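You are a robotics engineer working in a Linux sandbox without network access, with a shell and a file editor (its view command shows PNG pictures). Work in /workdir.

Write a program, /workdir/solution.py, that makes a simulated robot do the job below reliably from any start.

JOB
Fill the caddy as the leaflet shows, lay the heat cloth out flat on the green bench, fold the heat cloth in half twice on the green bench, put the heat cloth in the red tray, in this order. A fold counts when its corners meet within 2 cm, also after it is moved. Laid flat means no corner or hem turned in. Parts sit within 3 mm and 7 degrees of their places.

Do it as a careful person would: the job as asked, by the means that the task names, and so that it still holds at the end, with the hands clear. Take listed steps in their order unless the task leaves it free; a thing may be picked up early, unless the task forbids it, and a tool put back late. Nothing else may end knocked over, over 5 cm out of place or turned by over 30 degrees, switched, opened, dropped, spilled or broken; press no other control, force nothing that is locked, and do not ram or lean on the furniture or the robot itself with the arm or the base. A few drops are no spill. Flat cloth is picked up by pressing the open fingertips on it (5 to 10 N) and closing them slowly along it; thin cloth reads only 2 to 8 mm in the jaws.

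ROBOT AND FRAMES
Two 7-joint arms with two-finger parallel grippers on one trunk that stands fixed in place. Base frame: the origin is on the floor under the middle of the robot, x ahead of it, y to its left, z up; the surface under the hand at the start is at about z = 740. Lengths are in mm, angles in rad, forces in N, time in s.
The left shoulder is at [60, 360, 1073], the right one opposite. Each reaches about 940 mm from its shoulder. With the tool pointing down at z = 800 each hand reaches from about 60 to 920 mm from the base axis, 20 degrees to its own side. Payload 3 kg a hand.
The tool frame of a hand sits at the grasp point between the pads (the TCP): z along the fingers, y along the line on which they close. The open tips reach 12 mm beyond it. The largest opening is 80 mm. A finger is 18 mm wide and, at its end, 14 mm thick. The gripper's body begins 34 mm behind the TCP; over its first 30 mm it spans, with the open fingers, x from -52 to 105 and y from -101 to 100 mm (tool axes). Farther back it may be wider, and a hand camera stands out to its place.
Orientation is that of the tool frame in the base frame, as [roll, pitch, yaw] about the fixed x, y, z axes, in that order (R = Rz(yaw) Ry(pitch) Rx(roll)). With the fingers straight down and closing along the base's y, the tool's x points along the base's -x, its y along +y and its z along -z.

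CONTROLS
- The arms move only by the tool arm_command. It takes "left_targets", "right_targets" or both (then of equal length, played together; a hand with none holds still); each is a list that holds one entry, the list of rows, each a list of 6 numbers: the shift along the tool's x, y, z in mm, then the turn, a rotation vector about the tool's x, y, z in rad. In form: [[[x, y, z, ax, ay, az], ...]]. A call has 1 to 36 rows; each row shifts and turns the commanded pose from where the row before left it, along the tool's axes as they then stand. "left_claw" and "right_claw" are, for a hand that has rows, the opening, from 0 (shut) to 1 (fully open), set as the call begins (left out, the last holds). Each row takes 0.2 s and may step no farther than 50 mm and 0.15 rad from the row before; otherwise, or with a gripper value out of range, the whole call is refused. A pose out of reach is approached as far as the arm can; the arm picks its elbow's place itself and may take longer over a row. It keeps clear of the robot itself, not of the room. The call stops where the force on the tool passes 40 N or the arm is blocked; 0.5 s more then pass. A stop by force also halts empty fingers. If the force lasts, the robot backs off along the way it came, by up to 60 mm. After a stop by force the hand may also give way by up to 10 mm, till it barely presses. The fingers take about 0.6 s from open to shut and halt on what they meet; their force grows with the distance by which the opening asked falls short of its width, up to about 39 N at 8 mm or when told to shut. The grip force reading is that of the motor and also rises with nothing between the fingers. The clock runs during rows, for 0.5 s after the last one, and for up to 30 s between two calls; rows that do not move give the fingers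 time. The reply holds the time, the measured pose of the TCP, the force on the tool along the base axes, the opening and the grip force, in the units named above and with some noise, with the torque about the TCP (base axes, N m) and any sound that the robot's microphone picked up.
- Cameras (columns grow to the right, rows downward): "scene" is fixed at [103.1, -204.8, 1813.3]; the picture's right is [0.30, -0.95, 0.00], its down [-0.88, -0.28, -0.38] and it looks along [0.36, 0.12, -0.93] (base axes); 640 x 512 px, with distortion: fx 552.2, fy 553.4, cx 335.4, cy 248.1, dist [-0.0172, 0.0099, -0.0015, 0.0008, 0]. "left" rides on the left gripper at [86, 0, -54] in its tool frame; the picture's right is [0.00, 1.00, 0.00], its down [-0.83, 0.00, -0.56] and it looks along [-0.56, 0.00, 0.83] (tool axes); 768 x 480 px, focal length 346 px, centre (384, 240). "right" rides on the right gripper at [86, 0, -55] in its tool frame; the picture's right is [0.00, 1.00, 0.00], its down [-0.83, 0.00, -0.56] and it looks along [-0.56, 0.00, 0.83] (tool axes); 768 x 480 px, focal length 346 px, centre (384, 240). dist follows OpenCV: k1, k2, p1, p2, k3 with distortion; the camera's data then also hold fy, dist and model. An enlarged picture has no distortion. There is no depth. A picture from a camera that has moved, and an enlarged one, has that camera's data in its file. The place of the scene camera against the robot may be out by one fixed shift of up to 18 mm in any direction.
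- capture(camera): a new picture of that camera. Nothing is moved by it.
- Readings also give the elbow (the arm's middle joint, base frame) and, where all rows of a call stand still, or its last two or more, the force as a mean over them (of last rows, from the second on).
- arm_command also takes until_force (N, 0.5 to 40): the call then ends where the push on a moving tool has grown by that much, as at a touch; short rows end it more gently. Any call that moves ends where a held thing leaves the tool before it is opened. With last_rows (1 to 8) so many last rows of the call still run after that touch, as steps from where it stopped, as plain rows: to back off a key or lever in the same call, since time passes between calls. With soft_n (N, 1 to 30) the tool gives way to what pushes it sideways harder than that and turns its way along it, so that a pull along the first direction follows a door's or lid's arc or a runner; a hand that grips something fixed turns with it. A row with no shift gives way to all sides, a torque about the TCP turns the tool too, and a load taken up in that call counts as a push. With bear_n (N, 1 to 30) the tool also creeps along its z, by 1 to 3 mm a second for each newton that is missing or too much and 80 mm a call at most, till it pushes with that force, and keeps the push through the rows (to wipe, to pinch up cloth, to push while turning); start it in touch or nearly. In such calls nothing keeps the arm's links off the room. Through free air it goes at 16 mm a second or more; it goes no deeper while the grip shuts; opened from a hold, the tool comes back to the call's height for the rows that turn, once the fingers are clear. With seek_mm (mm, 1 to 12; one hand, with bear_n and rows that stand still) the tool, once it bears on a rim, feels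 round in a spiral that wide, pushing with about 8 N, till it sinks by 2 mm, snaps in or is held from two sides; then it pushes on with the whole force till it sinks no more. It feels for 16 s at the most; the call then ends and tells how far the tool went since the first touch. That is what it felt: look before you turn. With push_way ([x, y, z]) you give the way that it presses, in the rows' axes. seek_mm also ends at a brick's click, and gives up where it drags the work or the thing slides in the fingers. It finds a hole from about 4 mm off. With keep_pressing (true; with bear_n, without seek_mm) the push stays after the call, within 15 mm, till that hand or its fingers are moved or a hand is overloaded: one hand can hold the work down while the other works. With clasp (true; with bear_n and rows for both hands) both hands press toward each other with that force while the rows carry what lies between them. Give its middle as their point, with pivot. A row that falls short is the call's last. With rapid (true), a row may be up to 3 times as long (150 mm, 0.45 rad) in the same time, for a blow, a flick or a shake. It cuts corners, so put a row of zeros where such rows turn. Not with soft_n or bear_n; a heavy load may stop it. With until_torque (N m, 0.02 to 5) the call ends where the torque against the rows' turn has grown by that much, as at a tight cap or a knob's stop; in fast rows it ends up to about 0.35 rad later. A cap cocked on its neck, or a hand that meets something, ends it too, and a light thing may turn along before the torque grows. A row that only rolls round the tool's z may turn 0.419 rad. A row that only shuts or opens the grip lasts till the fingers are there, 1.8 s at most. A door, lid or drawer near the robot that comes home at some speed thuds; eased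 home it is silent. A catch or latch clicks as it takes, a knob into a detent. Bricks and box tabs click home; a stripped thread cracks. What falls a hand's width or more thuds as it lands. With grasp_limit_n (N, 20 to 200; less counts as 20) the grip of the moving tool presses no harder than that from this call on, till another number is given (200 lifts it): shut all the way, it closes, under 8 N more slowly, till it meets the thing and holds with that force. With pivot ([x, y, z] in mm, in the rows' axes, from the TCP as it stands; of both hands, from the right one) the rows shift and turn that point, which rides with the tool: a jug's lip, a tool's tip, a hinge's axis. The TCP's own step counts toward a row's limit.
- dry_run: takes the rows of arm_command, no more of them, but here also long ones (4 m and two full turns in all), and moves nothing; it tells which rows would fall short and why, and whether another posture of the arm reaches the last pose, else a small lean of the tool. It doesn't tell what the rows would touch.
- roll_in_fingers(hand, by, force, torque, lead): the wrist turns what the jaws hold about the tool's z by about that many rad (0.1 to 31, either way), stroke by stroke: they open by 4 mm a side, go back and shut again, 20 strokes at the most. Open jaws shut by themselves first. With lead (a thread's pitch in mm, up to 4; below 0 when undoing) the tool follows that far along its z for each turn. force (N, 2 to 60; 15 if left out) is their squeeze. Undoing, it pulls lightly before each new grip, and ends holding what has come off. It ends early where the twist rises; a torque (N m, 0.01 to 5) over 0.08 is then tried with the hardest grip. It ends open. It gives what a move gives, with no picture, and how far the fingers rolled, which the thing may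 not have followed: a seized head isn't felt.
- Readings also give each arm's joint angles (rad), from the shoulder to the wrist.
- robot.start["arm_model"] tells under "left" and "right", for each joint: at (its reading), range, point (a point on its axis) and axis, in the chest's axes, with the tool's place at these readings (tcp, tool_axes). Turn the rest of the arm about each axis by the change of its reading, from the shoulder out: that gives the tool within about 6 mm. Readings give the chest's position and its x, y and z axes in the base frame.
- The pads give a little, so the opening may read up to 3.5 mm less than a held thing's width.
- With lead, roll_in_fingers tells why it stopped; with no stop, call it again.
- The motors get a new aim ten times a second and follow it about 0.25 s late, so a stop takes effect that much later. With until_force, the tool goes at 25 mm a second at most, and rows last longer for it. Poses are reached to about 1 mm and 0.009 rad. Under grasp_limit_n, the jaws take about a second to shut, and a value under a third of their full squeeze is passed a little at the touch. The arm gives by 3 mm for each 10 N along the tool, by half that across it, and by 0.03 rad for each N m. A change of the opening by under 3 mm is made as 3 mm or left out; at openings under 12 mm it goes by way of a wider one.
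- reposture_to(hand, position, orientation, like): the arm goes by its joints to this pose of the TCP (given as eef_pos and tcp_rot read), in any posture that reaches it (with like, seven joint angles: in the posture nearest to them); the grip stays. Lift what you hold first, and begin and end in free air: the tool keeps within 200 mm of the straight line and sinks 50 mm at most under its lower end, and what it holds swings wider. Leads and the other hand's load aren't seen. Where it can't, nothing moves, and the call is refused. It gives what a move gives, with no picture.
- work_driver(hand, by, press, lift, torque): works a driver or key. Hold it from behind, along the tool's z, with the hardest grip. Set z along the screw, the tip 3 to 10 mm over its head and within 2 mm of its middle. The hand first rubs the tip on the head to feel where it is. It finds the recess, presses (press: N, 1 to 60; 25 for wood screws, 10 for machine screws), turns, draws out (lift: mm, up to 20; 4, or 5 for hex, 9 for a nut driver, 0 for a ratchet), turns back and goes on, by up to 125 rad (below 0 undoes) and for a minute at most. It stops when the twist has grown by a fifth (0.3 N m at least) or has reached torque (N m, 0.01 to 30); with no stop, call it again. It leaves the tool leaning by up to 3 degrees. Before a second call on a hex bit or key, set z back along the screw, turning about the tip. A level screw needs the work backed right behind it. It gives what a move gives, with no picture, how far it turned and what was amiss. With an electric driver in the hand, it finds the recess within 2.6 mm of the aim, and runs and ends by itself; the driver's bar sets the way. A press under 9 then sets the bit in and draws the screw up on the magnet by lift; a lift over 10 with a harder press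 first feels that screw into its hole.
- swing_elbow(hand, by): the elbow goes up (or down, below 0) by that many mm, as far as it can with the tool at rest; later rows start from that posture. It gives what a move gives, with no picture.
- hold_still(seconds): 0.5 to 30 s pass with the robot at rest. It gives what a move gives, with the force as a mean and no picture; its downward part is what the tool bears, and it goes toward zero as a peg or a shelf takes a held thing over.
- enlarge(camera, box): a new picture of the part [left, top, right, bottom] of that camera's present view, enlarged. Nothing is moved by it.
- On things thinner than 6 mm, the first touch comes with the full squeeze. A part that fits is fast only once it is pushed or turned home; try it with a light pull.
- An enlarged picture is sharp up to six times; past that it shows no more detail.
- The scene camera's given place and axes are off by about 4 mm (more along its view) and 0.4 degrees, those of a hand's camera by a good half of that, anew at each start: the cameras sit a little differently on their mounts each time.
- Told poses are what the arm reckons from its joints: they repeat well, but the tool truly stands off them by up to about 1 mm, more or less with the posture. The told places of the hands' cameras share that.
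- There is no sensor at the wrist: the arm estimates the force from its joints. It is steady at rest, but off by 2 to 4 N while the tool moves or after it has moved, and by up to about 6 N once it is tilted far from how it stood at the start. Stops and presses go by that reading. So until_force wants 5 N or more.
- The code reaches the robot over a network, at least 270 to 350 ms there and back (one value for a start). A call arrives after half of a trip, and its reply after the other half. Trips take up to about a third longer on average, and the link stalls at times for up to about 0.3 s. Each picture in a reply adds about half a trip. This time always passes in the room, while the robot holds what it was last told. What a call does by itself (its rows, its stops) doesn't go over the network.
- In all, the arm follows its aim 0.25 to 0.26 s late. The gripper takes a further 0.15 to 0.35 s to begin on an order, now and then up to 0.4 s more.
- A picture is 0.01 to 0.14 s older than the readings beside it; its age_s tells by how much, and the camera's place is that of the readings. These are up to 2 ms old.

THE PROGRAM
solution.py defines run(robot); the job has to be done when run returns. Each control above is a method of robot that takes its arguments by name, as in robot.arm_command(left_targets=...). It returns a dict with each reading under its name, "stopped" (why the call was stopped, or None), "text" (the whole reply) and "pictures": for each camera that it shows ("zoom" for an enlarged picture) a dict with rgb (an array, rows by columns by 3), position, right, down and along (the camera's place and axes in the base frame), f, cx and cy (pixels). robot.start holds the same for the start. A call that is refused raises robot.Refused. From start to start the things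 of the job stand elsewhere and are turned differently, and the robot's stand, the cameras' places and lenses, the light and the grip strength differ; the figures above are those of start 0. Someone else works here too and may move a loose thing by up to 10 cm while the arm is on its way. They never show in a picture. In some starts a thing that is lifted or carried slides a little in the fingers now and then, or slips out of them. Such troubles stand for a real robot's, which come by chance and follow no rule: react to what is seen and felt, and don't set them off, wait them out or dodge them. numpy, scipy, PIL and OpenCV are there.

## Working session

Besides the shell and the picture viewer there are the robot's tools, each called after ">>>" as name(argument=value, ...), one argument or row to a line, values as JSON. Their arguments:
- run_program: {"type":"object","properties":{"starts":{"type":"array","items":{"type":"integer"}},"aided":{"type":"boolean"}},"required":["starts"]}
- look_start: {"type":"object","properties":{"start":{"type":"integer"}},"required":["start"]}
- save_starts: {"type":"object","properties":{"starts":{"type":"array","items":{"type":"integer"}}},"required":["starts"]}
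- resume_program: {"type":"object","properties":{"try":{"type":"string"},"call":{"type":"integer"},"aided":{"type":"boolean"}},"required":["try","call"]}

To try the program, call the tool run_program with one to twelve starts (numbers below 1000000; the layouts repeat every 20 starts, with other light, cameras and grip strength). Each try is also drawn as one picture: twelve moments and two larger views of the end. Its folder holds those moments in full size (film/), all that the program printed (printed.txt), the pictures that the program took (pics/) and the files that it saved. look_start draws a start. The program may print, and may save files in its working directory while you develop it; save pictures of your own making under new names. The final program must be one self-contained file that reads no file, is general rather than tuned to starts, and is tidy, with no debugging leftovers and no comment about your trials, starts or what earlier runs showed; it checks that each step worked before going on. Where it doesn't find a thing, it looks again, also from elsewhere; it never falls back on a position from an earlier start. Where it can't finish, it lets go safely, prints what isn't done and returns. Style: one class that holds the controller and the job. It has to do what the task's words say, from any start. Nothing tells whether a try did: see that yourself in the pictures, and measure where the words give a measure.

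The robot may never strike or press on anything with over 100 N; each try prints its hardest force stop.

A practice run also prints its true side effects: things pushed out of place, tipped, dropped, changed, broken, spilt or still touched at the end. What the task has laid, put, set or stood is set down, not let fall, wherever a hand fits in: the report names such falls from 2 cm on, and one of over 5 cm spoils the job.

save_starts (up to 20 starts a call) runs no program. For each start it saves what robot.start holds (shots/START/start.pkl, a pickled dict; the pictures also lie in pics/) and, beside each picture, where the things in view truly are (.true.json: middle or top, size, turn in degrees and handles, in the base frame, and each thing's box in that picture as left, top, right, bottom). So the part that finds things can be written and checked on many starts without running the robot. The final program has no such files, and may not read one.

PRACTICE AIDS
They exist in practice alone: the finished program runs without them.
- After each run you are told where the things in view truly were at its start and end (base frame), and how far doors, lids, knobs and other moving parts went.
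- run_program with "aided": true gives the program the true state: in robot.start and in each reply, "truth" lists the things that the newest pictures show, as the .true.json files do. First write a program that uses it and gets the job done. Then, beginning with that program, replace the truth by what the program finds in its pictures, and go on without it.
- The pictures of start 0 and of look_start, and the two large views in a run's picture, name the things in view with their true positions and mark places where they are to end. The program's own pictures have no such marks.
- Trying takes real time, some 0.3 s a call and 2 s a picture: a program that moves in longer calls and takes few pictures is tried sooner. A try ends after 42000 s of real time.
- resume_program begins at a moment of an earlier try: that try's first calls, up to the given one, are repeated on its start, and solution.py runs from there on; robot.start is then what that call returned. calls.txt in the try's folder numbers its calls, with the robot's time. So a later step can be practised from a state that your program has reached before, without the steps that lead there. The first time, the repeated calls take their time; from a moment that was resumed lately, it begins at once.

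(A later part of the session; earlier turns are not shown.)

```bash
cd /workdir && cat src/35_cloth_plans.py
```

```text
# ---------------------------------------------------------------- planning for the cloth
# A pinch has a place, an opening, and the direction along which it raises a ridge of cloth.

FINGERTIP = np.array([0.0, 0.0, 12.0])
HANG = 1120.0   # height from which the cloth hangs free
INSET = 15.0    # how far from a side of the cloth the fingers take it


def tip_pinch(cloth, tip, toward):
    """The pinch for a tip of the outline. A flat or blunt one is taken by its hem, others from both sides.

    Of two corners that lie on each other, only the upper one is taken.
    """
    side = 1 if tip.hems[0] @ unit(toward - tip.place) > tip.hems[1] @ unit(toward - tip.place) else -1
    hem = tip.hems[side < 0]
    inward = across(hem) * side
    flat = tip.height < 12 and height_near(cloth, tip.place + hem * INSET + inward * 41, 9) < 9
    if tip.doubled:
        return Record(place=tip.place + hem * 24 + inward * 40, along=bearing(hem), opening=40, roll=0.0, kind='upper')
    if flat and 62 < tip.angle < 115 and tip.bend < 5:
        return Record(place=tip.place + hem * (INSET + max(90 - tip.angle, 0) / 3) + inward * 16, along=bearing(hem),
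                      opening=36, roll=2.0 * side, kind='corner')
    if tip.angle > 118:
        along = across(tip.inward) * np.sign(across(tip.inward) @ (toward - tip.place))
        return Record(place=tip.place + tip.inward * 18, along=bearing(along), opening=44,
                      roll=3.0 * np.sign(across(along) @ tip.inward), kind='blunt')
    middle = tip.place + tip.inward * np.interp(tip.angle, (45, 118), (26, 16))
    offsets = np.arange(-34.0, 35)
    covered = offsets[value_at(cloth, cloth.mask, middle + across(tip.inward) * offsets[:, None]) > 0.5]
    low, high = covered.min(initial=0), covered.max(initial=0)
    return Record(place=middle + across(tip.inward) * (low + high) / 2, along=bearing(tip.inward),
                  opening=np.clip(high - low + 18, 36, 76), roll=0.0, kind='straddle')


def hand_points(pose):
    """Points on the bulky parts of a hand."""
    body = [(x, y, -z) for x in (-27, 27) for y in range(-100, 101, 25) for z in (35, 100)]
    rest = [(x, 0, -z) for x in (-52, 106) for z in (48, 100)] + [(*point, -180) for point in ring(58, 12)[0]]
    return pose[:3] + orientation(pose).apply(body + rest)


def bench_poses(hand, place, yaw, roll, opening, points):
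    """The poses with the fingertips on the bench that are in reach and clear, best first, with their costs."""
    poses = np.array([
        pose_with(FINGERTIP, at(place, BENCH + np.abs(np.sin(np.radians([pitch, roll]))) @ (9, opening / 2 + 12)),
                  tool_pose(place, 0, yaw, pitch, roll)) for pitch in (0, -8, 8, -16, 16, -24, 24, 32)])
    poses = poses[np.maximum(strain(hand, poses), strain(hand, raised(poses, 900))) < 0]
    rooms = clearance(poses, opening, points[norm(points[:, :2] - place) < 300], closing=True) if len(poses) else []
    return sorted(((pose, 0.25 * abs(pose[4]) + 0.7 * max(15 - room, 0))
                   for pose, room in zip(poses, rooms) if room > 5), key=lambda each: each[1])


def bench_pose(*arguments):
    """The best of these poses, or None, with its cost."""
    return next(iter(bench_poses(*arguments)), (None, np.inf))


def air_pose(hand, place, height, yaw, wish=(0, 0)):
    """A pose in the air, with its pitch and roll as near to a wish as the arm's reach allows."""
    leans = sorted(product(range(-40, 41, 10), repeat=2), key=lambda lean: np.hypot(*lean))
    poses = np.array([tool_pose(place, height, yaw, *np.add(wish, lean)) for lean in leans])
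    return poses[np.maximum(strain(hand, poses), 0).argmin()]


def room_along(path, opening, points):
    """How near the hand comes to any of the points on its way through the poses."""
    return clearance(np.linspace(path[:-1], path[1:], 8).reshape(-1, 6), opening, points).min()


def laying_path(hand, place, yaw, back, height, points):
    """The slanting way on which a hand lays hanging cloth down at a place, or None if it has no room."""
    for end, _ in bench_poses(hand, place, yaw, 0, 40, points):
        path = np.array([air_pose(hand, place + back * share, 765 + (height - 765) * share, yaw, end[4:])
                         for share in (1, 0.75, 0.5, 0.25)]
                        + [end + np.r_[10 * unit(back), 13, 0, 0, 0], end + (0, 0, 5, 0, 0, 0)])
        if room_along(np.vstack([path, raised(end, 900)]), 36, points) > 10:
            return path
    return None


def facing(station):
    """The poses of hands that face each other at a station: (x, y, height, direction, distance)."""
    x, y, height, angle, span = station
    return {hand: air_pose(hand, (x, y) - heading(angle + yaw) * span / 2, height, angle + yaw)
            for hand, yaw in OUTWARD.items()}


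def pinch_plans(pinches, points):
    """Ways to make one or two pinches, best first: the pose of each hand, its pinch, and a cost."""
    plans = []
    for hands in (['left', 'right'], ['right', 'left']):
        held = dict(zip(hands, pinches))
        options = []
        for hand, pinch in held.items():
            other = held.get(OTHER[hand])
            line = bearing(other.place - pinch.place) if other else pinch.along
            natural = OUTWARD[hand] + wrap(line - OUTWARD[hand]) + wrap(pinch.along - line)
            options.append([
                [(pose, cost + 0.08 * abs(turn) * bool(other) + 4 * (wrap(line - OUTWARD[hand] + 20) / 90) ** 2)
                 for pose, cost in bench_poses(hand, pinch.place, natural + turn, pinch.roll * (-1 if turn else 1),
                                               pinch.opening, points)] for turn in (0, -180, 180)])
        for leans in product(*options):
            for choice in sorted(product(*leans), key=lambda choice: sum(cost for _, cost in choice)):
                poses, costs = zip(*choice)
                if len(poses) == 1 or clearance(poses[0], 80, hand_points(poses[1]))[0] > 20:
                    plans.append(Record(poses=dict(zip(hands, poses)), pinches=held, cost=sum(costs)))
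                    break
    return sorted(plans, key=lambda plan: plan.cost)


def pair_worth(cloth, first, second):
    """How likely two tips are to be the two ends of one hem."""
    span = second.place - first.place
    one_sided = abs(np.sign((cloth.cells[cloth.mask] - first.place) @ across(span)).mean())
    return (first.likeness + second.likeness + 0.5 * one_sided
            + np.interp(norm(span), (140, 290, 312, 322, 340, 360), (0, 0.55, 0.55, 0.75, 0.75, -0.4)))


def spreading_plans(cloth, tips, points):
    """Ways to take the cloth by two tips, or else by one, best first."""
    pairs = sorted(((pair_worth(cloth, *pair), pair) for pair in combinations(tips, 2)
                    if norm(pair[0].place - pair[1].place) > 140), key=lambda each: -each[0])
    plans = []
    for worth, (first, second) in pairs[:8]:
        for plan in pinch_plans([tip_pinch(cloth, first, second.place), tip_pinch(cloth, second, first.place)], points)[:3]:
            plan.cost -= 50 * worth
            plans.append(plan)
    for tip in tips:
        for plan in pinch_plans([tip_pinch(cloth, tip, cloth.centre)], points)[:2]:
            plan.cost -= 50 * tip.likeness
            plans.append(plan)
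    return sorted(plans, key=lambda plan: plan.cost)


def pats(spots, between):
    """Stations (ahead, rise) at which shut fingertips press down gently, with their rise in between."""
    return [(spot, rise) for spot in spots for rise in (between, 4, 2.8, 1.8, 0.9, 0, 0, 0, 2, between)]


def track(place, way, stations):
    """The points, with their heights over the bench, of stations (ahead, rise) from a place on."""
    return np.array([np.r_[place + way * ahead, rise] for ahead, rise in stations])


def smoothing(flaw, tries):
    """The track of shut fingertips that mends a flaw.

    A tent is only pressed, or it would roll under. What is turned in on top opens under a light stroke, and
    its crease is pressed. A pleat that this has not opened is pulled out.
    """
    if flaw.tent and flaw.lack < 15:
        stations = pats((-22, -11), flaw.height + 5)
    elif tries and flaw.lack > 12:
        stations = pats([-20], 12)[:-2] + [(min(flaw.lack, 40) - 18, 0)]
    else:
        creases = [spot for spot in (-24, -15, -6, 3, 12) if min(flaw.lack, 20) - 30 < spot < flaw.lack - 3]
        stations = [(-flaw.lack - 28, 3.2)] + pats(creases, 3.2) + [(flaw.lack + 14, 3.2)]
    return track(flaw.place, flaw.way, stations)


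def rubbing_plans(cloth, spots, way, pinned, points):
    """Ways to lead shut fingertips along a track, best first. If asked, the other hand pins the cloth."""
    inside = cloth.cells[grown(cloth.mask, -20)]
    pins = [(inside[norm(inside - spots[0, :2] + turned(way, turn) * distance).argmin()], abs(turn) / 5)
            for turn, distance in product((0, -35, 35), (170, 230))] if pinned else []
    plans = []
    for pin, cost in pins + [(None, 100)]:
        tips = [Record(place=spot, along=bearing(way * side), opening=0, roll=0.0, kind='rub')
                for spot, side in ((spots[-1, :2], -1), (pin, 1)) if spot is not None]
        for plan in pinch_plans(tips, points)[:3]:
            plan.hand, *others = plan.poses
            plan.track = plan.poses[plan.hand] + np.pad(spots - at(spots[-1], 0), ((0, 0), (0, 3)))
            start = plan.poses[plan.hand] = plan.track[0] + (0, 0, 1.2, 0, 0, 0)
            plan.cost += cost
            if clearance(start, 0, points)[0] > 5 and all(
                    clearance(start, 0, hand_points(plan.poses[other]))[0] > 20 for other in others):
                plans.append(plan)
    return sorted(plans, key=lambda plan: plan.cost)


def halving_paths(poses, place):
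    """Each hand's way to lift the cloth, lay it at a pose, and press the new crease forward and flat.

    The way down is shallow at first, so that the hems trail, and then drags the layers no more.
    """
    stations = [(-240, 196), (-240, 171), (-82, 110), (-38, 60), (-7, 20), (0, 7),
                (2, 26), (4, 18), (11, 13), (16, 8), (19, 2)]
    left, right = poses['left'], poses['right']
    middle, turn = (left + right)[:2] / 2, wrap(place[2] + 90 - bearing(left - right), 180)
    return {hand: np.array([pose + (0, 0, 196, 0, 0, 0)] + [
        np.r_[placed((65 + ahead, 0), place) + turned(pose[:2] - middle, turn), pose[2:] + (rise, turn, 0, 0)]
        for ahead, rise in stations]) for hand, pose in poses.items()}


def halving_plans(corners, room_at, points):
    """Ways to pinch both ends of a middle line of the flat cloth and lay it folded at a place, best first."""
    middles = (corners + np.roll(corners, -1, 0)) / 2
    area = np.vstack([ring(1.0, 40, square=True)[0], (0, 0)]) * (CLOTH / 4 + 45, CLOTH / 2) - (45, 0)
    plans = [plan for ends in (middles[::2], middles[1::2]) for plan in pinch_plans([
        Record(place=end + unit(other - end) * INSET, along=bearing(other - end), kind='fold', opening=40, roll=0.0)
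        for end, other in (ends, ends[::-1])], points)]
    for plan in sorted(plans, key=lambda plan: plan.cost):
        facing_angle = bearing(plan.poses['left'] - plan.poses['right']) - 90
        angles = facing_angle + np.add.outer((0, -20, 20, -45, 45, -70, 70, 90), (0, 180)).ravel()
        ways = ((place, halving_paths(plan.poses, place)) for place in resting_places(room_at, area, angles, (500, -70)))
        free = ((place, paths) for place, paths in ways if all(
            strain(hand, path).max() < 0 and room_along(path[2:7], 40, points) > 10 for hand, path in paths.items()))
        for place, paths in islice(free, 4):
            yield Record(**vars(plan), place=place, paths=paths, turn=wrap(place[2] - facing_angle, 180))


def side_toward(corners, direction):
    """The middle of the side of a quadrangle that faces a direction, and the way in from there."""
    middles = (corners + np.roll(corners, -1, 0)) / 2
    index = (middles @ heading(direction)).argmax()
    return middles[index], across(unit(corners[index - 3] - corners[index]))


def quartering_plans(middle, inward, lead, places, points):
    """Ways to take a halved cloth by the middle of its crease and lay it at one of the places, best first.

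    The hand leans by 45 degrees as it rises, so that the cloth hangs flat from that point, folded again,
    with all its corners lowest. It is laid along its diagonal; the half that leads comes to lie below.
    At last the hand turns back, which bends the held end of the new crease up into a fin.
    """
    stations = [(-290, 260), (-290, 232), (-112, 150), (-52, 82), (-10, 27), (0, 9)]
    bends = [(0, 8.4, 0.25), (0, 7.4, 0.5), (0, 6.4, 0.75), (0, 5.4, 1), (-3, 4.4, 1)]
    spot, twist, plans = middle + inward * 17, 45 * np.sign(across(heading(lead)) @ inward), []
    for hand, side, turns in product(SHOULDERS, (1, -1), (-360, 0, 360)):
        pinch = pose_with(FINGERTIP, at(spot, BENCH + 3.4), tool_pose(spot, 0, bearing(inward * side) + turns, -22 * side))
        lift = pinch + [np.r_[inward * 30, 120, 0, 10 * side, 0], np.r_[inward * 140, 265, 0, 45 * side, 0]]
        if strain(hand, np.vstack([pinch, raised(pinch, 900), lift])).max() > 0 or clearance(pinch, 42, points)[0] < 8:
            continue
        for (rank, place), turn in product(enumerate(places), (0, -360, 360)):
            end, lean = placed((88, 0), place), np.r_[0, 0, 0, pinch[3] + wrap(place[2] - lead) + turn, 23 * side, 0]
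            lay = [pose_with(FINGERTIP, at(end + heading(place[2]) * ahead, BENCH + 3 + rise), lean) for ahead, rise in stations]
            bend = [pose_with(FINGERTIP, at(end + heading(place[2] + twist) * ahead, BENCH + 3 + rise),
                              lean + np.r_[0, 0, 0, twist, -45 * side, 0] * share) for ahead, rise, share in bends]
            slack = -strain(hand, np.vstack([pinch, lift, lay, bend])).max()
            if slack > 0 and room_along(np.array(lay[1:] + bend[1::3]), 30, points) > 10:
                plans.append(Record(poses={hand: pinch}, paths={hand: np.vstack([lift, lay, bend])}, place=place, twist=twist,
                                    pinches={hand: Record(place=spot, along=bearing(inward), opening=42)},
                                    cost=rank + abs(lean[3] - pinch[3]) / 20 - min(slack, 30)))
                break
    return sorted(plans, key=lambda plan: plan.cost)


def stowing_path(grip, angle, tray):
    """The way on which a hand draws the folded cloth, whose diagonal has an angle, square into the tray.

    The cloth trails like a cart, and the hand turns with it. It never hangs, so its layers stay together.
    """
    knots = np.repeat(grip[:2] + grid((-240, -240), (241, 241), 20).reshape(-1, 2), 4, 0)
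    corners = tray[2] + np.resize([-135, -45, 45, 135], len(knots))
    shares = np.linspace(0, 1, 21)[:, None, None]
    points = (1 - shares) ** 2 * grip[:2] + 2 * shares * (1 - shares) * knots + shares ** 2 * (tray[:2] + heading(corners) * 80)
    steps, turns, skews = np.diff(points, axis=0), [0 * corners], []
    for step in steps:
        skews.append(wrap(bearing(step.T) - angle - turns[-1]))
        turns.append(turns[-1] + np.degrees(np.sin(np.radians(skews[-1])) * norm(step) / 150))
    rises = np.minimum(3 + norm(points - grip[:2]), 60)
    paths = grip + np.dstack([points - grip[:2], rises, turns, 0 * points])
    costs = (np.abs(wrap(angle + turns[-1] - corners)) + 0.15 * np.abs(skews).max(0) + 0.02 * norm(steps).sum(0)
             + np.maximum(strain('right', paths.reshape(-1, 6)), 0).reshape(rises.shape).max(0))
    path = paths[1:, costs.argmin()]
    return np.vstack([path, path[-1] + np.r_[heading(corners[costs.argmin()]) * 22, -54, 0, 0, 0]])


def resting_places(room_at, area, angles, wish):
    """Poses near a wish at which the points of an area have room, best first; early angles are liked better."""
    centres = grid((310, -330), (800, 200), 20).reshape(-1, 2)
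    found = []
    for rank, angle in enumerate(angles):
        room = room_at(centres[:, None] + turned(area, angle)).min(1)
        costs = 0.1 * norm(centres - wish) + 2 * rank + np.interp(room, (-200, 15, 35, 70), (700, 40, 8, 0))
        found += [(cost, np.append(centre, angle)) for cost, centre in zip(costs, centres)]
    return [pose for _, pose in sorted(found, key=lambda each: each[0])[:250]]


def work_square(room_at, points):
    """The pose at which the spread cloth has most room while both hands reach its corners, and that room."""
    centres = grid((330, -330), (800, 200), 10).reshape(-1, 2)
    area = np.vstack([ring(1.0, 56, square=True)[0], grid((-1, -1), (1.1, 1.1), 0.4).reshape(-1, 2)]) * CLOTH / 2
    spots = {hand: np.array([(-1, y), (1, y)]) * (CLOTH / 2 - INSET) for hand, y in (('left', 1), ('right', -1))}
    found = []
    for angle in range(-30, 31, 5):
        room = room_at(centres[:, None] + turned(area, angle)).min(1)
        cost = 0.2 * abs(angle) + np.interp(room, (-200, 15, 35, 70), (700, 25, 5, 0))
        for hand, corners in spots.items():
            level = norm(centres[:, None] + turned(corners, angle) - SHOULDERS[hand][:2])
            cost += 0.15 * np.maximum(level.max(1) - 680, 0) + 0.15 * np.maximum(350 - level.min(1), 0)
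        found += [(cost[index], np.append(centres[index], angle), room[index]) for index in np.argsort(cost)[:40]]

    def full_cost(candidate):
        cost, pose, _ = candidate
        return cost + sum(min(bench_pose(hand, place, OUTWARD[hand] + pose[2], 0, 40, points)[1], 40)
                          for hand, corners in spots.items() for place in placed(corners, pose))

    return min(sorted(found, key=lambda candidate: candidate[0])[:200], key=full_cost)[1:]
```

```bash
cd /workdir && cat src/40_control.py src/60_cloth.py
```

```text
class Unfinished(Exception):
    """A step of the job could not be done."""


class Job:
    """The controller of both arms, and the job that it does with them."""

    def __init__(self, robot):
        self.robot = robot
        self.readings = robot.hold_still(seconds=0.5)
        self.cameras = {hand: self.camera_on(hand) for hand in SHOULDERS}
        self.parking = {'left': tool_pose((400, 330), 1080, -40), 'right': tool_pose((400, -350), 1080, 20)}
        self.bench = self.leaflet = self.tray = self.tray_home = self.caddy = self.covered = self.square = None
        self.loose = []    # parts that stand on the bench
        self.seated = []   # parts that stand in the caddy
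        self.failures = []  # poses of parts, and of the tool, at which a part could not be taken
        self.missed = []   # places at which a pinch caught no cloth

    # ------------------------------------------------------------ moving

    def pose(self, hand):
        """The tool's pose, with its yaw counted on through the turns that the wrist has made."""
        turn = Rotation.from_euler('xyz', self.readings[hand + '_tcp_rot']) * DOWN.inv()
        pose = np.r_[self.readings[hand + '_eef_pos'], turn.as_euler('ZYX', degrees=True)]
        twist = np.degrees(self.readings[hand + '_joint angles'][6]) * (1 if hand == 'left' else -1)
        rough = bearing(wrist_offset(hand, pose)) + twist
        pose[3] = rough + wrap(pose[3] - rough)
        return pose

    def width(self, hand):
        return self.readings[hand + '_gripper_width']

    def force(self, hand):
        return np.array(self.readings[hand + '_wrist_force'])

    def steps(self, paths, step):
        """The hands' common way through their paths, as poses by row and hand. All end together."""
        ways = [np.vstack([self.pose(hand), path]) for hand, path in paths.items()]
        corners = np.stack([np.pad(way, ((max(map(len, ways)) - len(way), 0), (0, 0)), 'edge') for way in ways], 1)
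        poses = [corners[0]]
        for start, end in zip(corners, corners[1:]):
            turn = (orientation(start).inv() * orientation(start + (end - start) / 100)).magnitude() * 100
            count = max(norm(end[:, :3] - start[:, :3]).max() / step, turn.max() / 0.14, 0.5)
            poses.extend(np.linspace(start, end, int(np.ceil(count)) + 1)[1:])
        return np.array(poses)

    def move(self, paths, step=48.0, opening=None, rest=0, **options):
        """Lead each hand through its pose or list of poses. False if stopped or left short."""
        poses = self.steps(paths, step)
        poses = np.concatenate([poses] + [poses[-1:]] * rest)
        for first in range(0, len(poses) - 1, 36):
            command = dict(options)
            for index, hand in enumerate(paths):
                command[hand + '_targets'] = [rows_between(poses[first:first + 37, index])]
                if opening is not None:
                    command[hand + '_claw'] = (opening[hand] if isinstance(opening, dict) else opening) / 80
            self.readings = self.robot.arm_command(**command)
            goals = poses[first:first + 37][-1]
            missed = max(norm(self.pose(hand)[:3] - goal[:3]) for hand, goal in zip(paths, goals))
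            if self.readings['stopped'] or missed > 12:
                return False
        return True

    def grip(self, hands, opening, rows=1, **options):
        """Set the opening of hands that stand still, or with None keep it."""
        for hand in hands:
            options[hand + '_targets'] = [[[0.0] * 6] * rows]
            if opening is not None:
                options[hand + '_claw'] = opening / 80
        self.readings = self.robot.arm_command(**options)

    def can_follow(self, paths):
        """Whether the arms can go along these paths from where they are."""
        poses = self.steps(paths, 48.0)
        poses = poses[np.unique(np.linspace(0, len(poses) - 1, 37).astype(int))]
        rows = {hand + '_targets': [rows_between(poses[:, index])] for index, hand in enumerate(paths)}
        try:
            return 'every row is in reach' in self.robot.dry_run(**rows)['text']
        except self.robot.Refused:
            return False

    def way(self, hand, start, goal, height):
        """Poses that lead up to a height at least, across within reach, and down to a goal."""
        def slow_climb(pose, top):  # among the things on the bench the rows are short
            return [raised(pose, level) for level in np.arange(pose[2] + 22, min(top - 10, 930), 22)]

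        ends = raised([start, goal], 0)
        ends[:, 2] = np.maximum([start[2], goal[2]], height)
        count = 2 + int(max(norm(ends[1, :3] - ends[0, :3]) / 44, np.abs(ends[1, 3:] - ends[0, 3:]).sum() / 7.8))
        level = within_reach(hand, np.linspace(*ends, count))
        if self.leaflet is not None and height < LEAFLET_TOP + 40:
            if clearance(level, 60, leaflet_points(self.leaflet)).min() < 15:
                return self.way(hand, start, goal, height + 30)
        return np.vstack(slow_climb(start, ends[0, 2]) + [level] + slow_climb(goal, ends[1, 2])[::-1] + [goal])

    def travel(self, hand, goal, height, opening=None):
        """Go to a pose over the top of things, and come to rest there."""
        return self.move({hand: self.way(hand, self.pose(hand), goal, height)}, opening=opening, rest=1)

    def reach(self, hand, goal, height, opening=None):
        """Travel with an empty hand; where the arm jams, give it its usual posture and try again."""
        if not self.travel(hand, goal, height, opening):
            self.reset_posture(hand)
            if not self.travel(hand, goal, height, opening):
                raise Unfinished(f'the {hand} hand cannot get to {np.round(goal[:3])}')

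    def reset_posture(self, hand):
        self.move({hand: within_reach(hand, raised([self.pose(hand)], max(self.pose(hand)[2], 1090)))})
        home = tool_pose(SHOULDERS[hand] + (400, 0, 0), 1120)
        with suppress(self.robot.Refused):
            self.readings = self.robot.reposture_to(
                hand=hand, position=home[:3].tolist(), orientation=orientation(home).as_euler('xyz').tolist(),
                like=[0.1, 0.0, 0.1, 2.2, 0.0, 1.0, 0.2])

    # ------------------------------------------------------------ looking

    def tool(self, hand):
        return self.pose(hand)[:3], orientation(self.pose(hand))

    def camera_on(self, hand):
        """How a hand's camera sits on its tool."""
        view = make_view(self.robot.capture(camera=hand)['pictures'][hand], self.tool(hand), self.width(hand))
        tcp, turn = self.tool(hand)
        return Record(offset=turn.inv().apply(view.position - tcp), axes=turn.inv().as_matrix() @ view.axes,
                      focal=view.focal, centre=view.centre, size=np.array(view.rgb.shape[1::-1]),
                      error=np.zeros(6), cast=None)

    def look(self, hand, target=None, half=0.0):
        """A view of a hand's camera: all of it, or enlarged to a half width around a target."""
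        camera, (tcp, turn) = self.cameras[hand], self.tool(hand)
        if target is None:
            picture = self.robot.capture(camera=hand)['pictures'][hand]
        else:
            local = (turn.inv().apply(target - tcp) - camera.offset) @ camera.axes
            size = np.minimum(camera.size * half * camera.focal / local[2] / camera.size[1], camera.size / 2)
            middle = np.clip(camera.centre + camera.focal * local[:2] / local[2], size, camera.size - size)
            frame = np.r_[middle - size, middle + size].round().astype(int).tolist()
            picture = self.robot.enlarge(camera=hand, box=frame)['pictures']['zoom']
        view = make_view(picture, (tcp, turn), self.width(hand))
        view.cast = camera.cast
        mount(view, camera.error)
        return view

    def look_from(self, place, height, pitch=34.0, yaw=0.0, target=None, half=0.0, hand='left'):
        """A view with a hand's camera at a place; a pitch of 34 makes it look straight down."""
        self.park(OTHER[hand])
        pose = pose_with(self.cameras[hand].offset, at(place, height), tool_pose(place, 0, yaw, pitch))
        self.reach(hand, within_reach(hand, pose[None])[0], min(pose[2], 1060), opening=80)
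        return self.look(hand, target, half)

    def park(self, hand):
        """Take a hand out of the way; first straight away from the other one, if that is near."""
        pose, away = self.pose(hand), self.pose(hand)[:3] - self.pose(OTHER[hand])[:3]
        if norm(pose[:3] - self.parking[hand][:3]) > 20:
            if norm(away) < 230:
                aside = pose + np.r_[unit(away[:2]) * 100, 0, 0.4 * (OUTWARD[hand] - pose[3]), 0, 0]
                self.travel(hand, raised(aside, max(pose[2], 930)), 930)
            self.reach(hand, self.parking[hand], 1000, opening=80)

    def things(self, but=None):
        """Points on each thing that rises high above the bench."""
        return ([caddy_points(self.caddy), leaflet_points(self.leaflet)]
                + [part_points(part.name, part.pose) for part in self.loose if part is not but]
                + [part_points(part.name, self.hole_pose(part.hole), HOLE_FLOOR) for part in self.seated])

    def obstacles(self, but=None):
        return np.vstack(self.things(but) + [tray_points(self.tray)])

    # ------------------------------------------------------------ handling the cloth

    def free_room(self, cells):
        """How far places are from the things on the bench and from its edge."""
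        return np.minimum(self.room_at(cells), -gap(self.bench, cells))

    def spot_cloth(self):
        """The rough place of the cloth, from wide views."""
        cells = grid((150, -700), (1000, 700), 5)
        views = [self.look_from(place, 1230) for place in ((520, 150), (520, -80))]
        for view, thing in product(views, self.things()):
            hide(view, thing)
        mask = largest(heap(views, cells) & (gap(self.bench, cells) < -10))
        return cells[mask].mean(0) if mask.any() else self.tray[:2]

    def see_tray(self):
        """Measure the tray's place again, with the right camera."""
        views = [self.look_from(self.tray[:2] + shift, 1230, hand='right') for shift in ((30, 250), (30, 0))]
        self.cameras['right'].cast = views[0].cast = views[1].cast = colour_cast(views)
        self.tray = find_tray(views, find_bench(views))

    def align_camera(self, hand):
        """Correct the place of a hand's camera, by looking down at the bench both ways round."""
        place = (SHOULDERS[hand][:2] + (420, 0)) * (1, 0.45)
        yaw = bearing(place - SHOULDERS[hand][:2])
        views = [self.look_from(place, 1230, 34, yaw + turn, hand=hand) for turn in (90, -90)]
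        shift = mounting_shift(views, grid(place - 300, place + 300, 1.5))
        self.note('aligned', hand, shift)
        self.cameras[hand].error[:2] += shift

    def see_cloth(self, place):
        """The cloth from three places above it. Follows it if it is not where it was expected."""
        for _ in range(4):
            hand, yaw = ('left', 70) if norm(place - self.tray[:2]) > 170 else ('right', -70)
            views = [self.look_from(place + turned(offset, yaw), 1230, pitch, yaw, at(place, BENCH), 255, hand)
                     for *offset, pitch in ((150, -115, 46), (150, 115, 46), (20, 0, 34))]
            for view, thing in product(views, self.things()):
                hide(view, thing)
            cells = grid(place - 260, place + 260, 1.25)
            cloth = find_cloth(views, cells, gap(self.bench, cells) < -3)
            self.note('cloth', cloth and (cloth.centre, cloth.share))
            if cloth is None:
                place = self.spot_cloth()
                continue
            cloth.views = views
            middle = (cloth.outline.min(0) + cloth.outline.max(0)) / 2
            if norm(middle - place) < 20 or norm(cloth.outline - place).max() < 250:
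                break
            place = middle
        if cloth is None:
            raise Unfinished('the cloth was not found')
        return cloth

    def has_cloth(self, hand):
        return 0.9 < self.width(hand) < 13

    def approach(self, plans):
        """Bring the open hands over the pinches of the first plan that the arms can follow, and give it."""
        for hand in SHOULDERS:
            self.park(hand)
        for plan in plans:
            paths = {hand: self.way(hand, self.pose(hand), raised(pose, 880), 960) for hand, pose in plan.poses.items()}
            onward = getattr(plan, 'paths', plan.poses)
            if self.can_follow({hand: np.vstack([paths[hand], pose, onward[hand]]) for hand, pose in plan.poses.items()}):
                if self.move(paths, opening={hand: pinch.opening for hand, pinch in plan.pinches.items()}, rest=1):
                    return plan
                for hand in SHOULDERS:
                    self.park(hand)
        return None

    def touch(self, poses, heights):
        """Lower hands over the cloth's heights to their poses on the bench, the last bit slowly."""
        def above(rises):
            return {hand: [pose + (0, 0, rise, 0, 0, 0) for rise in rises(hand)] for hand, pose in poses.items()}

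        if not self.move(above(lambda hand: [8 + heights[hand]]), step=15):
            return False
        self.move(above(lambda hand: [4, 2.8, 1.8, 0.8, 0, -0.6, -1.2]), step=4, until_force=25)
        return True

    def pinch(self, poses, heights, force=7):
        """Raise a ridge of cloth between the pressed fingertips, ease off and shut them on it.

        Gives the hands that then hold it.
        """
        if not self.touch(poses, heights):
            return []
        self.grip(poses, None, rows=3, bear_n=force)
        pressed = {hand: self.pose(hand) for hand in poses}
        self.grip(poses, np.clip(0.42 * min(map(self.width, poses)), 14, 17), rows=2, bear_n=force)
        rise = 2.0 if self.readings['stopped'] else 2 + 0.3 * force  # a stop takes the give out of the arms
        self.move({hand: pose + (0, 0, rise, 0, 0, 0) for hand, pose in pressed.items()}, step=4, rest=2)
        for _ in range(2):
            self.grip(poses, 0, rows=2)
            self.note('pinch', [(h, self.pose(h)[2].round(1), self.width(h), self.readings[h + '_finger_force']) for h in pressed])
            if min(self.readings[hand + '_finger_force'] for hand in poses) > 10:
                break
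        return [hand for hand in poses if self.has_cloth(hand)]

    def undo_pinch(self, poses, opening):
        """Open the fingers and lift them a little. A ridge that they held is drawn flat again."""
        holding = {hand: pose for hand, pose in poses.items() if self.has_cloth(hand)}
        if holding:
            self.grip(holding, 14, rows=2)
            self.touch(holding, dict.fromkeys(holding, 0))
            self.grip(holding, None, rows=3, bear_n=7)
            self.grip(holding, opening, rows=2, bear_n=7)
        self.move({hand: self.pose(hand) + (0, 0, 20, 0, 0, 0) for hand in poses}, step=6)
        self.grip(poses, opening, rows=3)

    def take_cloth(self, cloth, plan):
        """Make the pinches of a plan; where one misses, try a wider one further in. Gives the hands that hold."""
        poses = plan.poses
        heights = {hand: 0.6 * height_near(cloth, pose[:2], 25) for hand, pose in poses.items()}
        self.note('kinds', {hand: pinch.kind for hand, pinch in plan.pinches.items()})
        hands = self.pinch(poses, heights)
        missed = {hand: pose for hand, pose in poses.items() if hand not in hands}
        if missed:
            self.undo_pinch(missed, 50)
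            self.note('kinds', {hand: 'retry' for hand in missed})
            again = {hand: bench_pose(hand, pose[:2] + unit(cloth.centre - pose[:2]) * 22, pose[3], 0, 50, self.obstacles())[0] for hand, pose in missed.items()}
            if all(pose is not None for pose in again.values()):
                hands += self.pinch(again, heights)
        return hands

    def release(self, hands, opening=36):
        """Let go of the cloth and rise from it slowly."""
        self.grip(hands, opening, rows=2)
        self.rise(hands)

    def rise(self, hands):
        self.move({hand: [self.pose(hand) + (0, 0, 15, 0, 0, 0)] for hand in hands}, step=5)
        self.move({hand: [raised(self.pose(hand), 900)] for hand in hands}, step=22)

    def line(self):
        """The middle between the hands, the direction square to the line that joins them, and their distance."""
        left, right = self.pose('left'), self.pose('right')
        return (left + right)[:2] / 2, bearing(left - right) - 90, norm((left - right)[:2])

    def swing(self, stations, **options):
        """Lead both hands, facing each other, through stations (x, y, height, direction, distance)."""
        middle, angle, span = self.line()
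        stations = np.vstack([np.r_[middle, self.pose('left')[2], angle, span], stations])
        paths = {hand: [] for hand in SHOULDERS}
        for index, (start, end) in enumerate(zip(stations, stations[1:])):
            count = int(max(norm(end[:3] - start[:3]) / 90, abs(end[3] - start[3]) / 15)) + 1
            for share in np.arange(1, count + 1) / count:
                for hand, pose in facing(start + (end - start) * share).items():
                    if index == 0:
                        pose[3:] += (1 - share) * (self.pose(hand) - facing(start)[hand])[3:]
                    paths[hand].append(pose)
        return self.move(paths, **options)

    def lay_with_both(self, way, flip):
        """Lift the cloth by two points, stretch it, and lay it on the work square along a way (1 or -1)."""
        middle, angle, span = self.line()
        span = min(span, max(span - 20, 150))
        if not self.move({hand: raised(self.pose(hand), max(860, self.pose(hand)[2])) for hand in SHOULDERS}, step=22):
            return
        x, y, turn = self.square
        self.swing([(*(middle + (x, y)) / 2, 1050, angle, span), (x, y, HANG, turn, span)], rest=1)
        self.note('hanging', self.line(), [(self.width(h), self.force(h)) for h in SHOULDERS])
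        if not all(map(self.has_cloth, SHOULDERS)):
            return
        loose = self.swing([(x, y, HANG, turn, CLOTH - 2 * INSET + 8)], step=2.5, until_force=6)
        span = self.line()[2] - (0 if loose else 12)
        self.note('taut', span, [(self.width(h), self.force(h)) for h in SHOULDERS])
        if not all(map(self.has_cloth, SHOULDERS)):
            return
        ahead = heading(turn) * way
        hem = across(ahead) * np.linspace(-CLOTH / 2, CLOTH / 2, 11)[:, None]
        for reach in range(125 if flip else 147, 0, -12):
            end = self.square[:2] + ahead * reach
            run = next((run for run in range(380, 330, -10) if self.room_at(end - ahead * run + hem).min() > 5), 330)
            paths = {hand: laying_path(hand, pose[:2], pose[3], -ahead * run, 1075, self.obstacles())
                     for hand, pose in facing((*end, HANG, turn, span)).items()}
            if all(path is not None for path in paths.values()):
                self.note('lay', way, reach, run)
                if self.swing([(*(end - ahead * run), HANG - 15, turn, span)], step=30):
                    self.lay(paths)
                return

    def lay(self, paths):
        """Let the hanging cloth come to rest at the start of the paths, lay it down along them, and let go."""
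        if (self.move({hand: path[0] for hand, path in paths.items()}, step=30, rest=3)
                and self.move({hand: path[1:-1] for hand, path in paths.items()})):
            self.move({hand: path[-1] for hand, path in paths.items()}, step=10)
            self.note('laid', [self.width(h) for h in paths])
            self.release(list(paths))

    def lay_with_one(self, hand):
        """Lift the cloth by one point and lay it along a diagonal of the work square."""
        self.park(OTHER[hand])
        side, now = 1 if hand == 'left' else -1, self.pose(hand)
        paths = (laying_path(hand, self.square[:2] + heading(angle) * reach, angle, -400 * heading(angle), 1200, self.obstacles())
                 for reach in range(190, 0, -15) for angle in self.square[2] + side * np.array([45, -45]))
        path = next((path for path in paths if path is not None), None)
        if path is None:
            raise Unfinished('there is no room to lay the cloth out')
        self.move({hand: raised(now, max(860, now[2]))}, step=22)
        self.move({hand: [air_pose(hand, (now[:2] + self.square[:2]) / 2, 1100, now[3]),
                          air_pose(hand, self.square[:2], 1200, path[0, 3])]})
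        self.lay({hand: path})

    def put_cloth_down(self):
        """If the cloth is still held, lay it out with one hand."""
        holding = list(filter(self.has_cloth, SHOULDERS))
        if holding:
            self.grip(holding[1:] or [OTHER[holding[0]]], 50, rows=2)
            self.lay_with_one(holding[0])

    def rub(self, cloth, spots, way, pinned):
        """Lead shut fingertips along a track over the cloth."""
        plan = self.approach(rubbing_plans(cloth, spots, way, pinned, self.obstacles()))
        if plan is None:
            return
        self.show(cloth, plan, 'rub')
        if self.touch(plan.poses, dict.fromkeys(plan.poses, 4)):
            self.move({plan.hand: plan.track}, step=6)
        self.rise(plan.poses)
        self.note('rubbed', self.truth())
        return plan

    def relay(self, cloth, tips, flip):
        """Take the cloth by some of its tips and lay it out, turned over if asked. False if a pinch missed."""
        for tip in tips:
            tip.likeness *= 0.5 ** sum(norm(tip.place - spot) < 45 for spot in self.missed)
        plan = self.approach(spreading_plans(cloth, tips, self.obstacles()))
        if plan is None:
            raise Unfinished('the cloth is out of reach')
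        flip = flip or any(pinch.kind == 'upper' for pinch in plan.pinches.values())
        self.show(cloth, plan, ('FLIP ' if flip else '') + ' '.join(p.kind[:2] for h, p in sorted(plan.pinches.items())))
        hands = self.take_cloth(cloth, plan)
        if len(hands) < len(plan.poses) and len(self.missed) < 4:
            self.missed += [pinch.place for hand, pinch in plan.pinches.items() if hand not in hands]
            self.release(list(plan.poses))
            return False
        self.missed = []
        if len(hands) == 2:
            middle, angle, _ = self.line()
            self.lay_with_both(1 if ((middle - cloth.centre) @ heading(angle) > 0) != flip else -1, flip)
        self.put_cloth_down()
        return True

    def unfold(self, cloth, outward):
        """Open a fold that went wrong, by the top layer's corners that lie in a direction."""
        tips = [tip for tip in find_tips(cloth) if (tip.place - cloth.centre) @ heading(outward) > 55]
        for tip in tips:
            tip.doubled = True
        if tips:
            self.make_room()
            self.relay(cloth, tips, True)

    def spread_cloth(self, rounds=30):
        """Lay the cloth out and rub it smooth till it lies flat.

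        What rubbing does not open is a pleat, which hanging draws out, or is turned in underneath.
        For that the cloth is laid the other side up.
        """
        def tries(flaw):
            return sum(norm(flaw.place - old.place) < 30 and flaw.way @ old.way > 0.5
                       and max(flaw.lack, flaw.height) > 0.7 * max(old.lack, old.height) for old in rubbed)

        place, rubbed, hung = self.spot_cloth(), [], False
        for _ in range(rounds):
            cloth = self.see_cloth(place)
            place, flaws = cloth.centre, find_flaws(cloth)
            self.note('flaws', [(f.place.round(), round(f.lack), round(f.height), round(f.thickness), 'T' * bool(f.tent), tries(f)) for f in flaws])
            nearly = cloth.share > 0.8 and all(flaw.lack < 75 for flaw in flaws)
            flaw = min(flaws, key=tries, default=None)
            if nearly and flaw and tries(flaw) < 2 and len(rubbed) < 10:
                self.rub(cloth, smoothing(flaw, tries(flaw)), flaw.way, pinned=True)
                rubbed.append(flaw)
            elif nearly and all(flaw.lack < 13 and flaw.height < 20 for flaw in flaws):
                self.show(cloth, None, 'FLAT')
                return cloth
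            else:
                flip = nearly and (hung or max(flaws, key=lambda flaw: flaw.lack).height < 12)
                if self.relay(cloth, find_tips(cloth), flip):
                    place, rubbed, hung = self.square[:2], [], nearly and not flip
        raise Unfinished('the cloth could not be laid flat')
```

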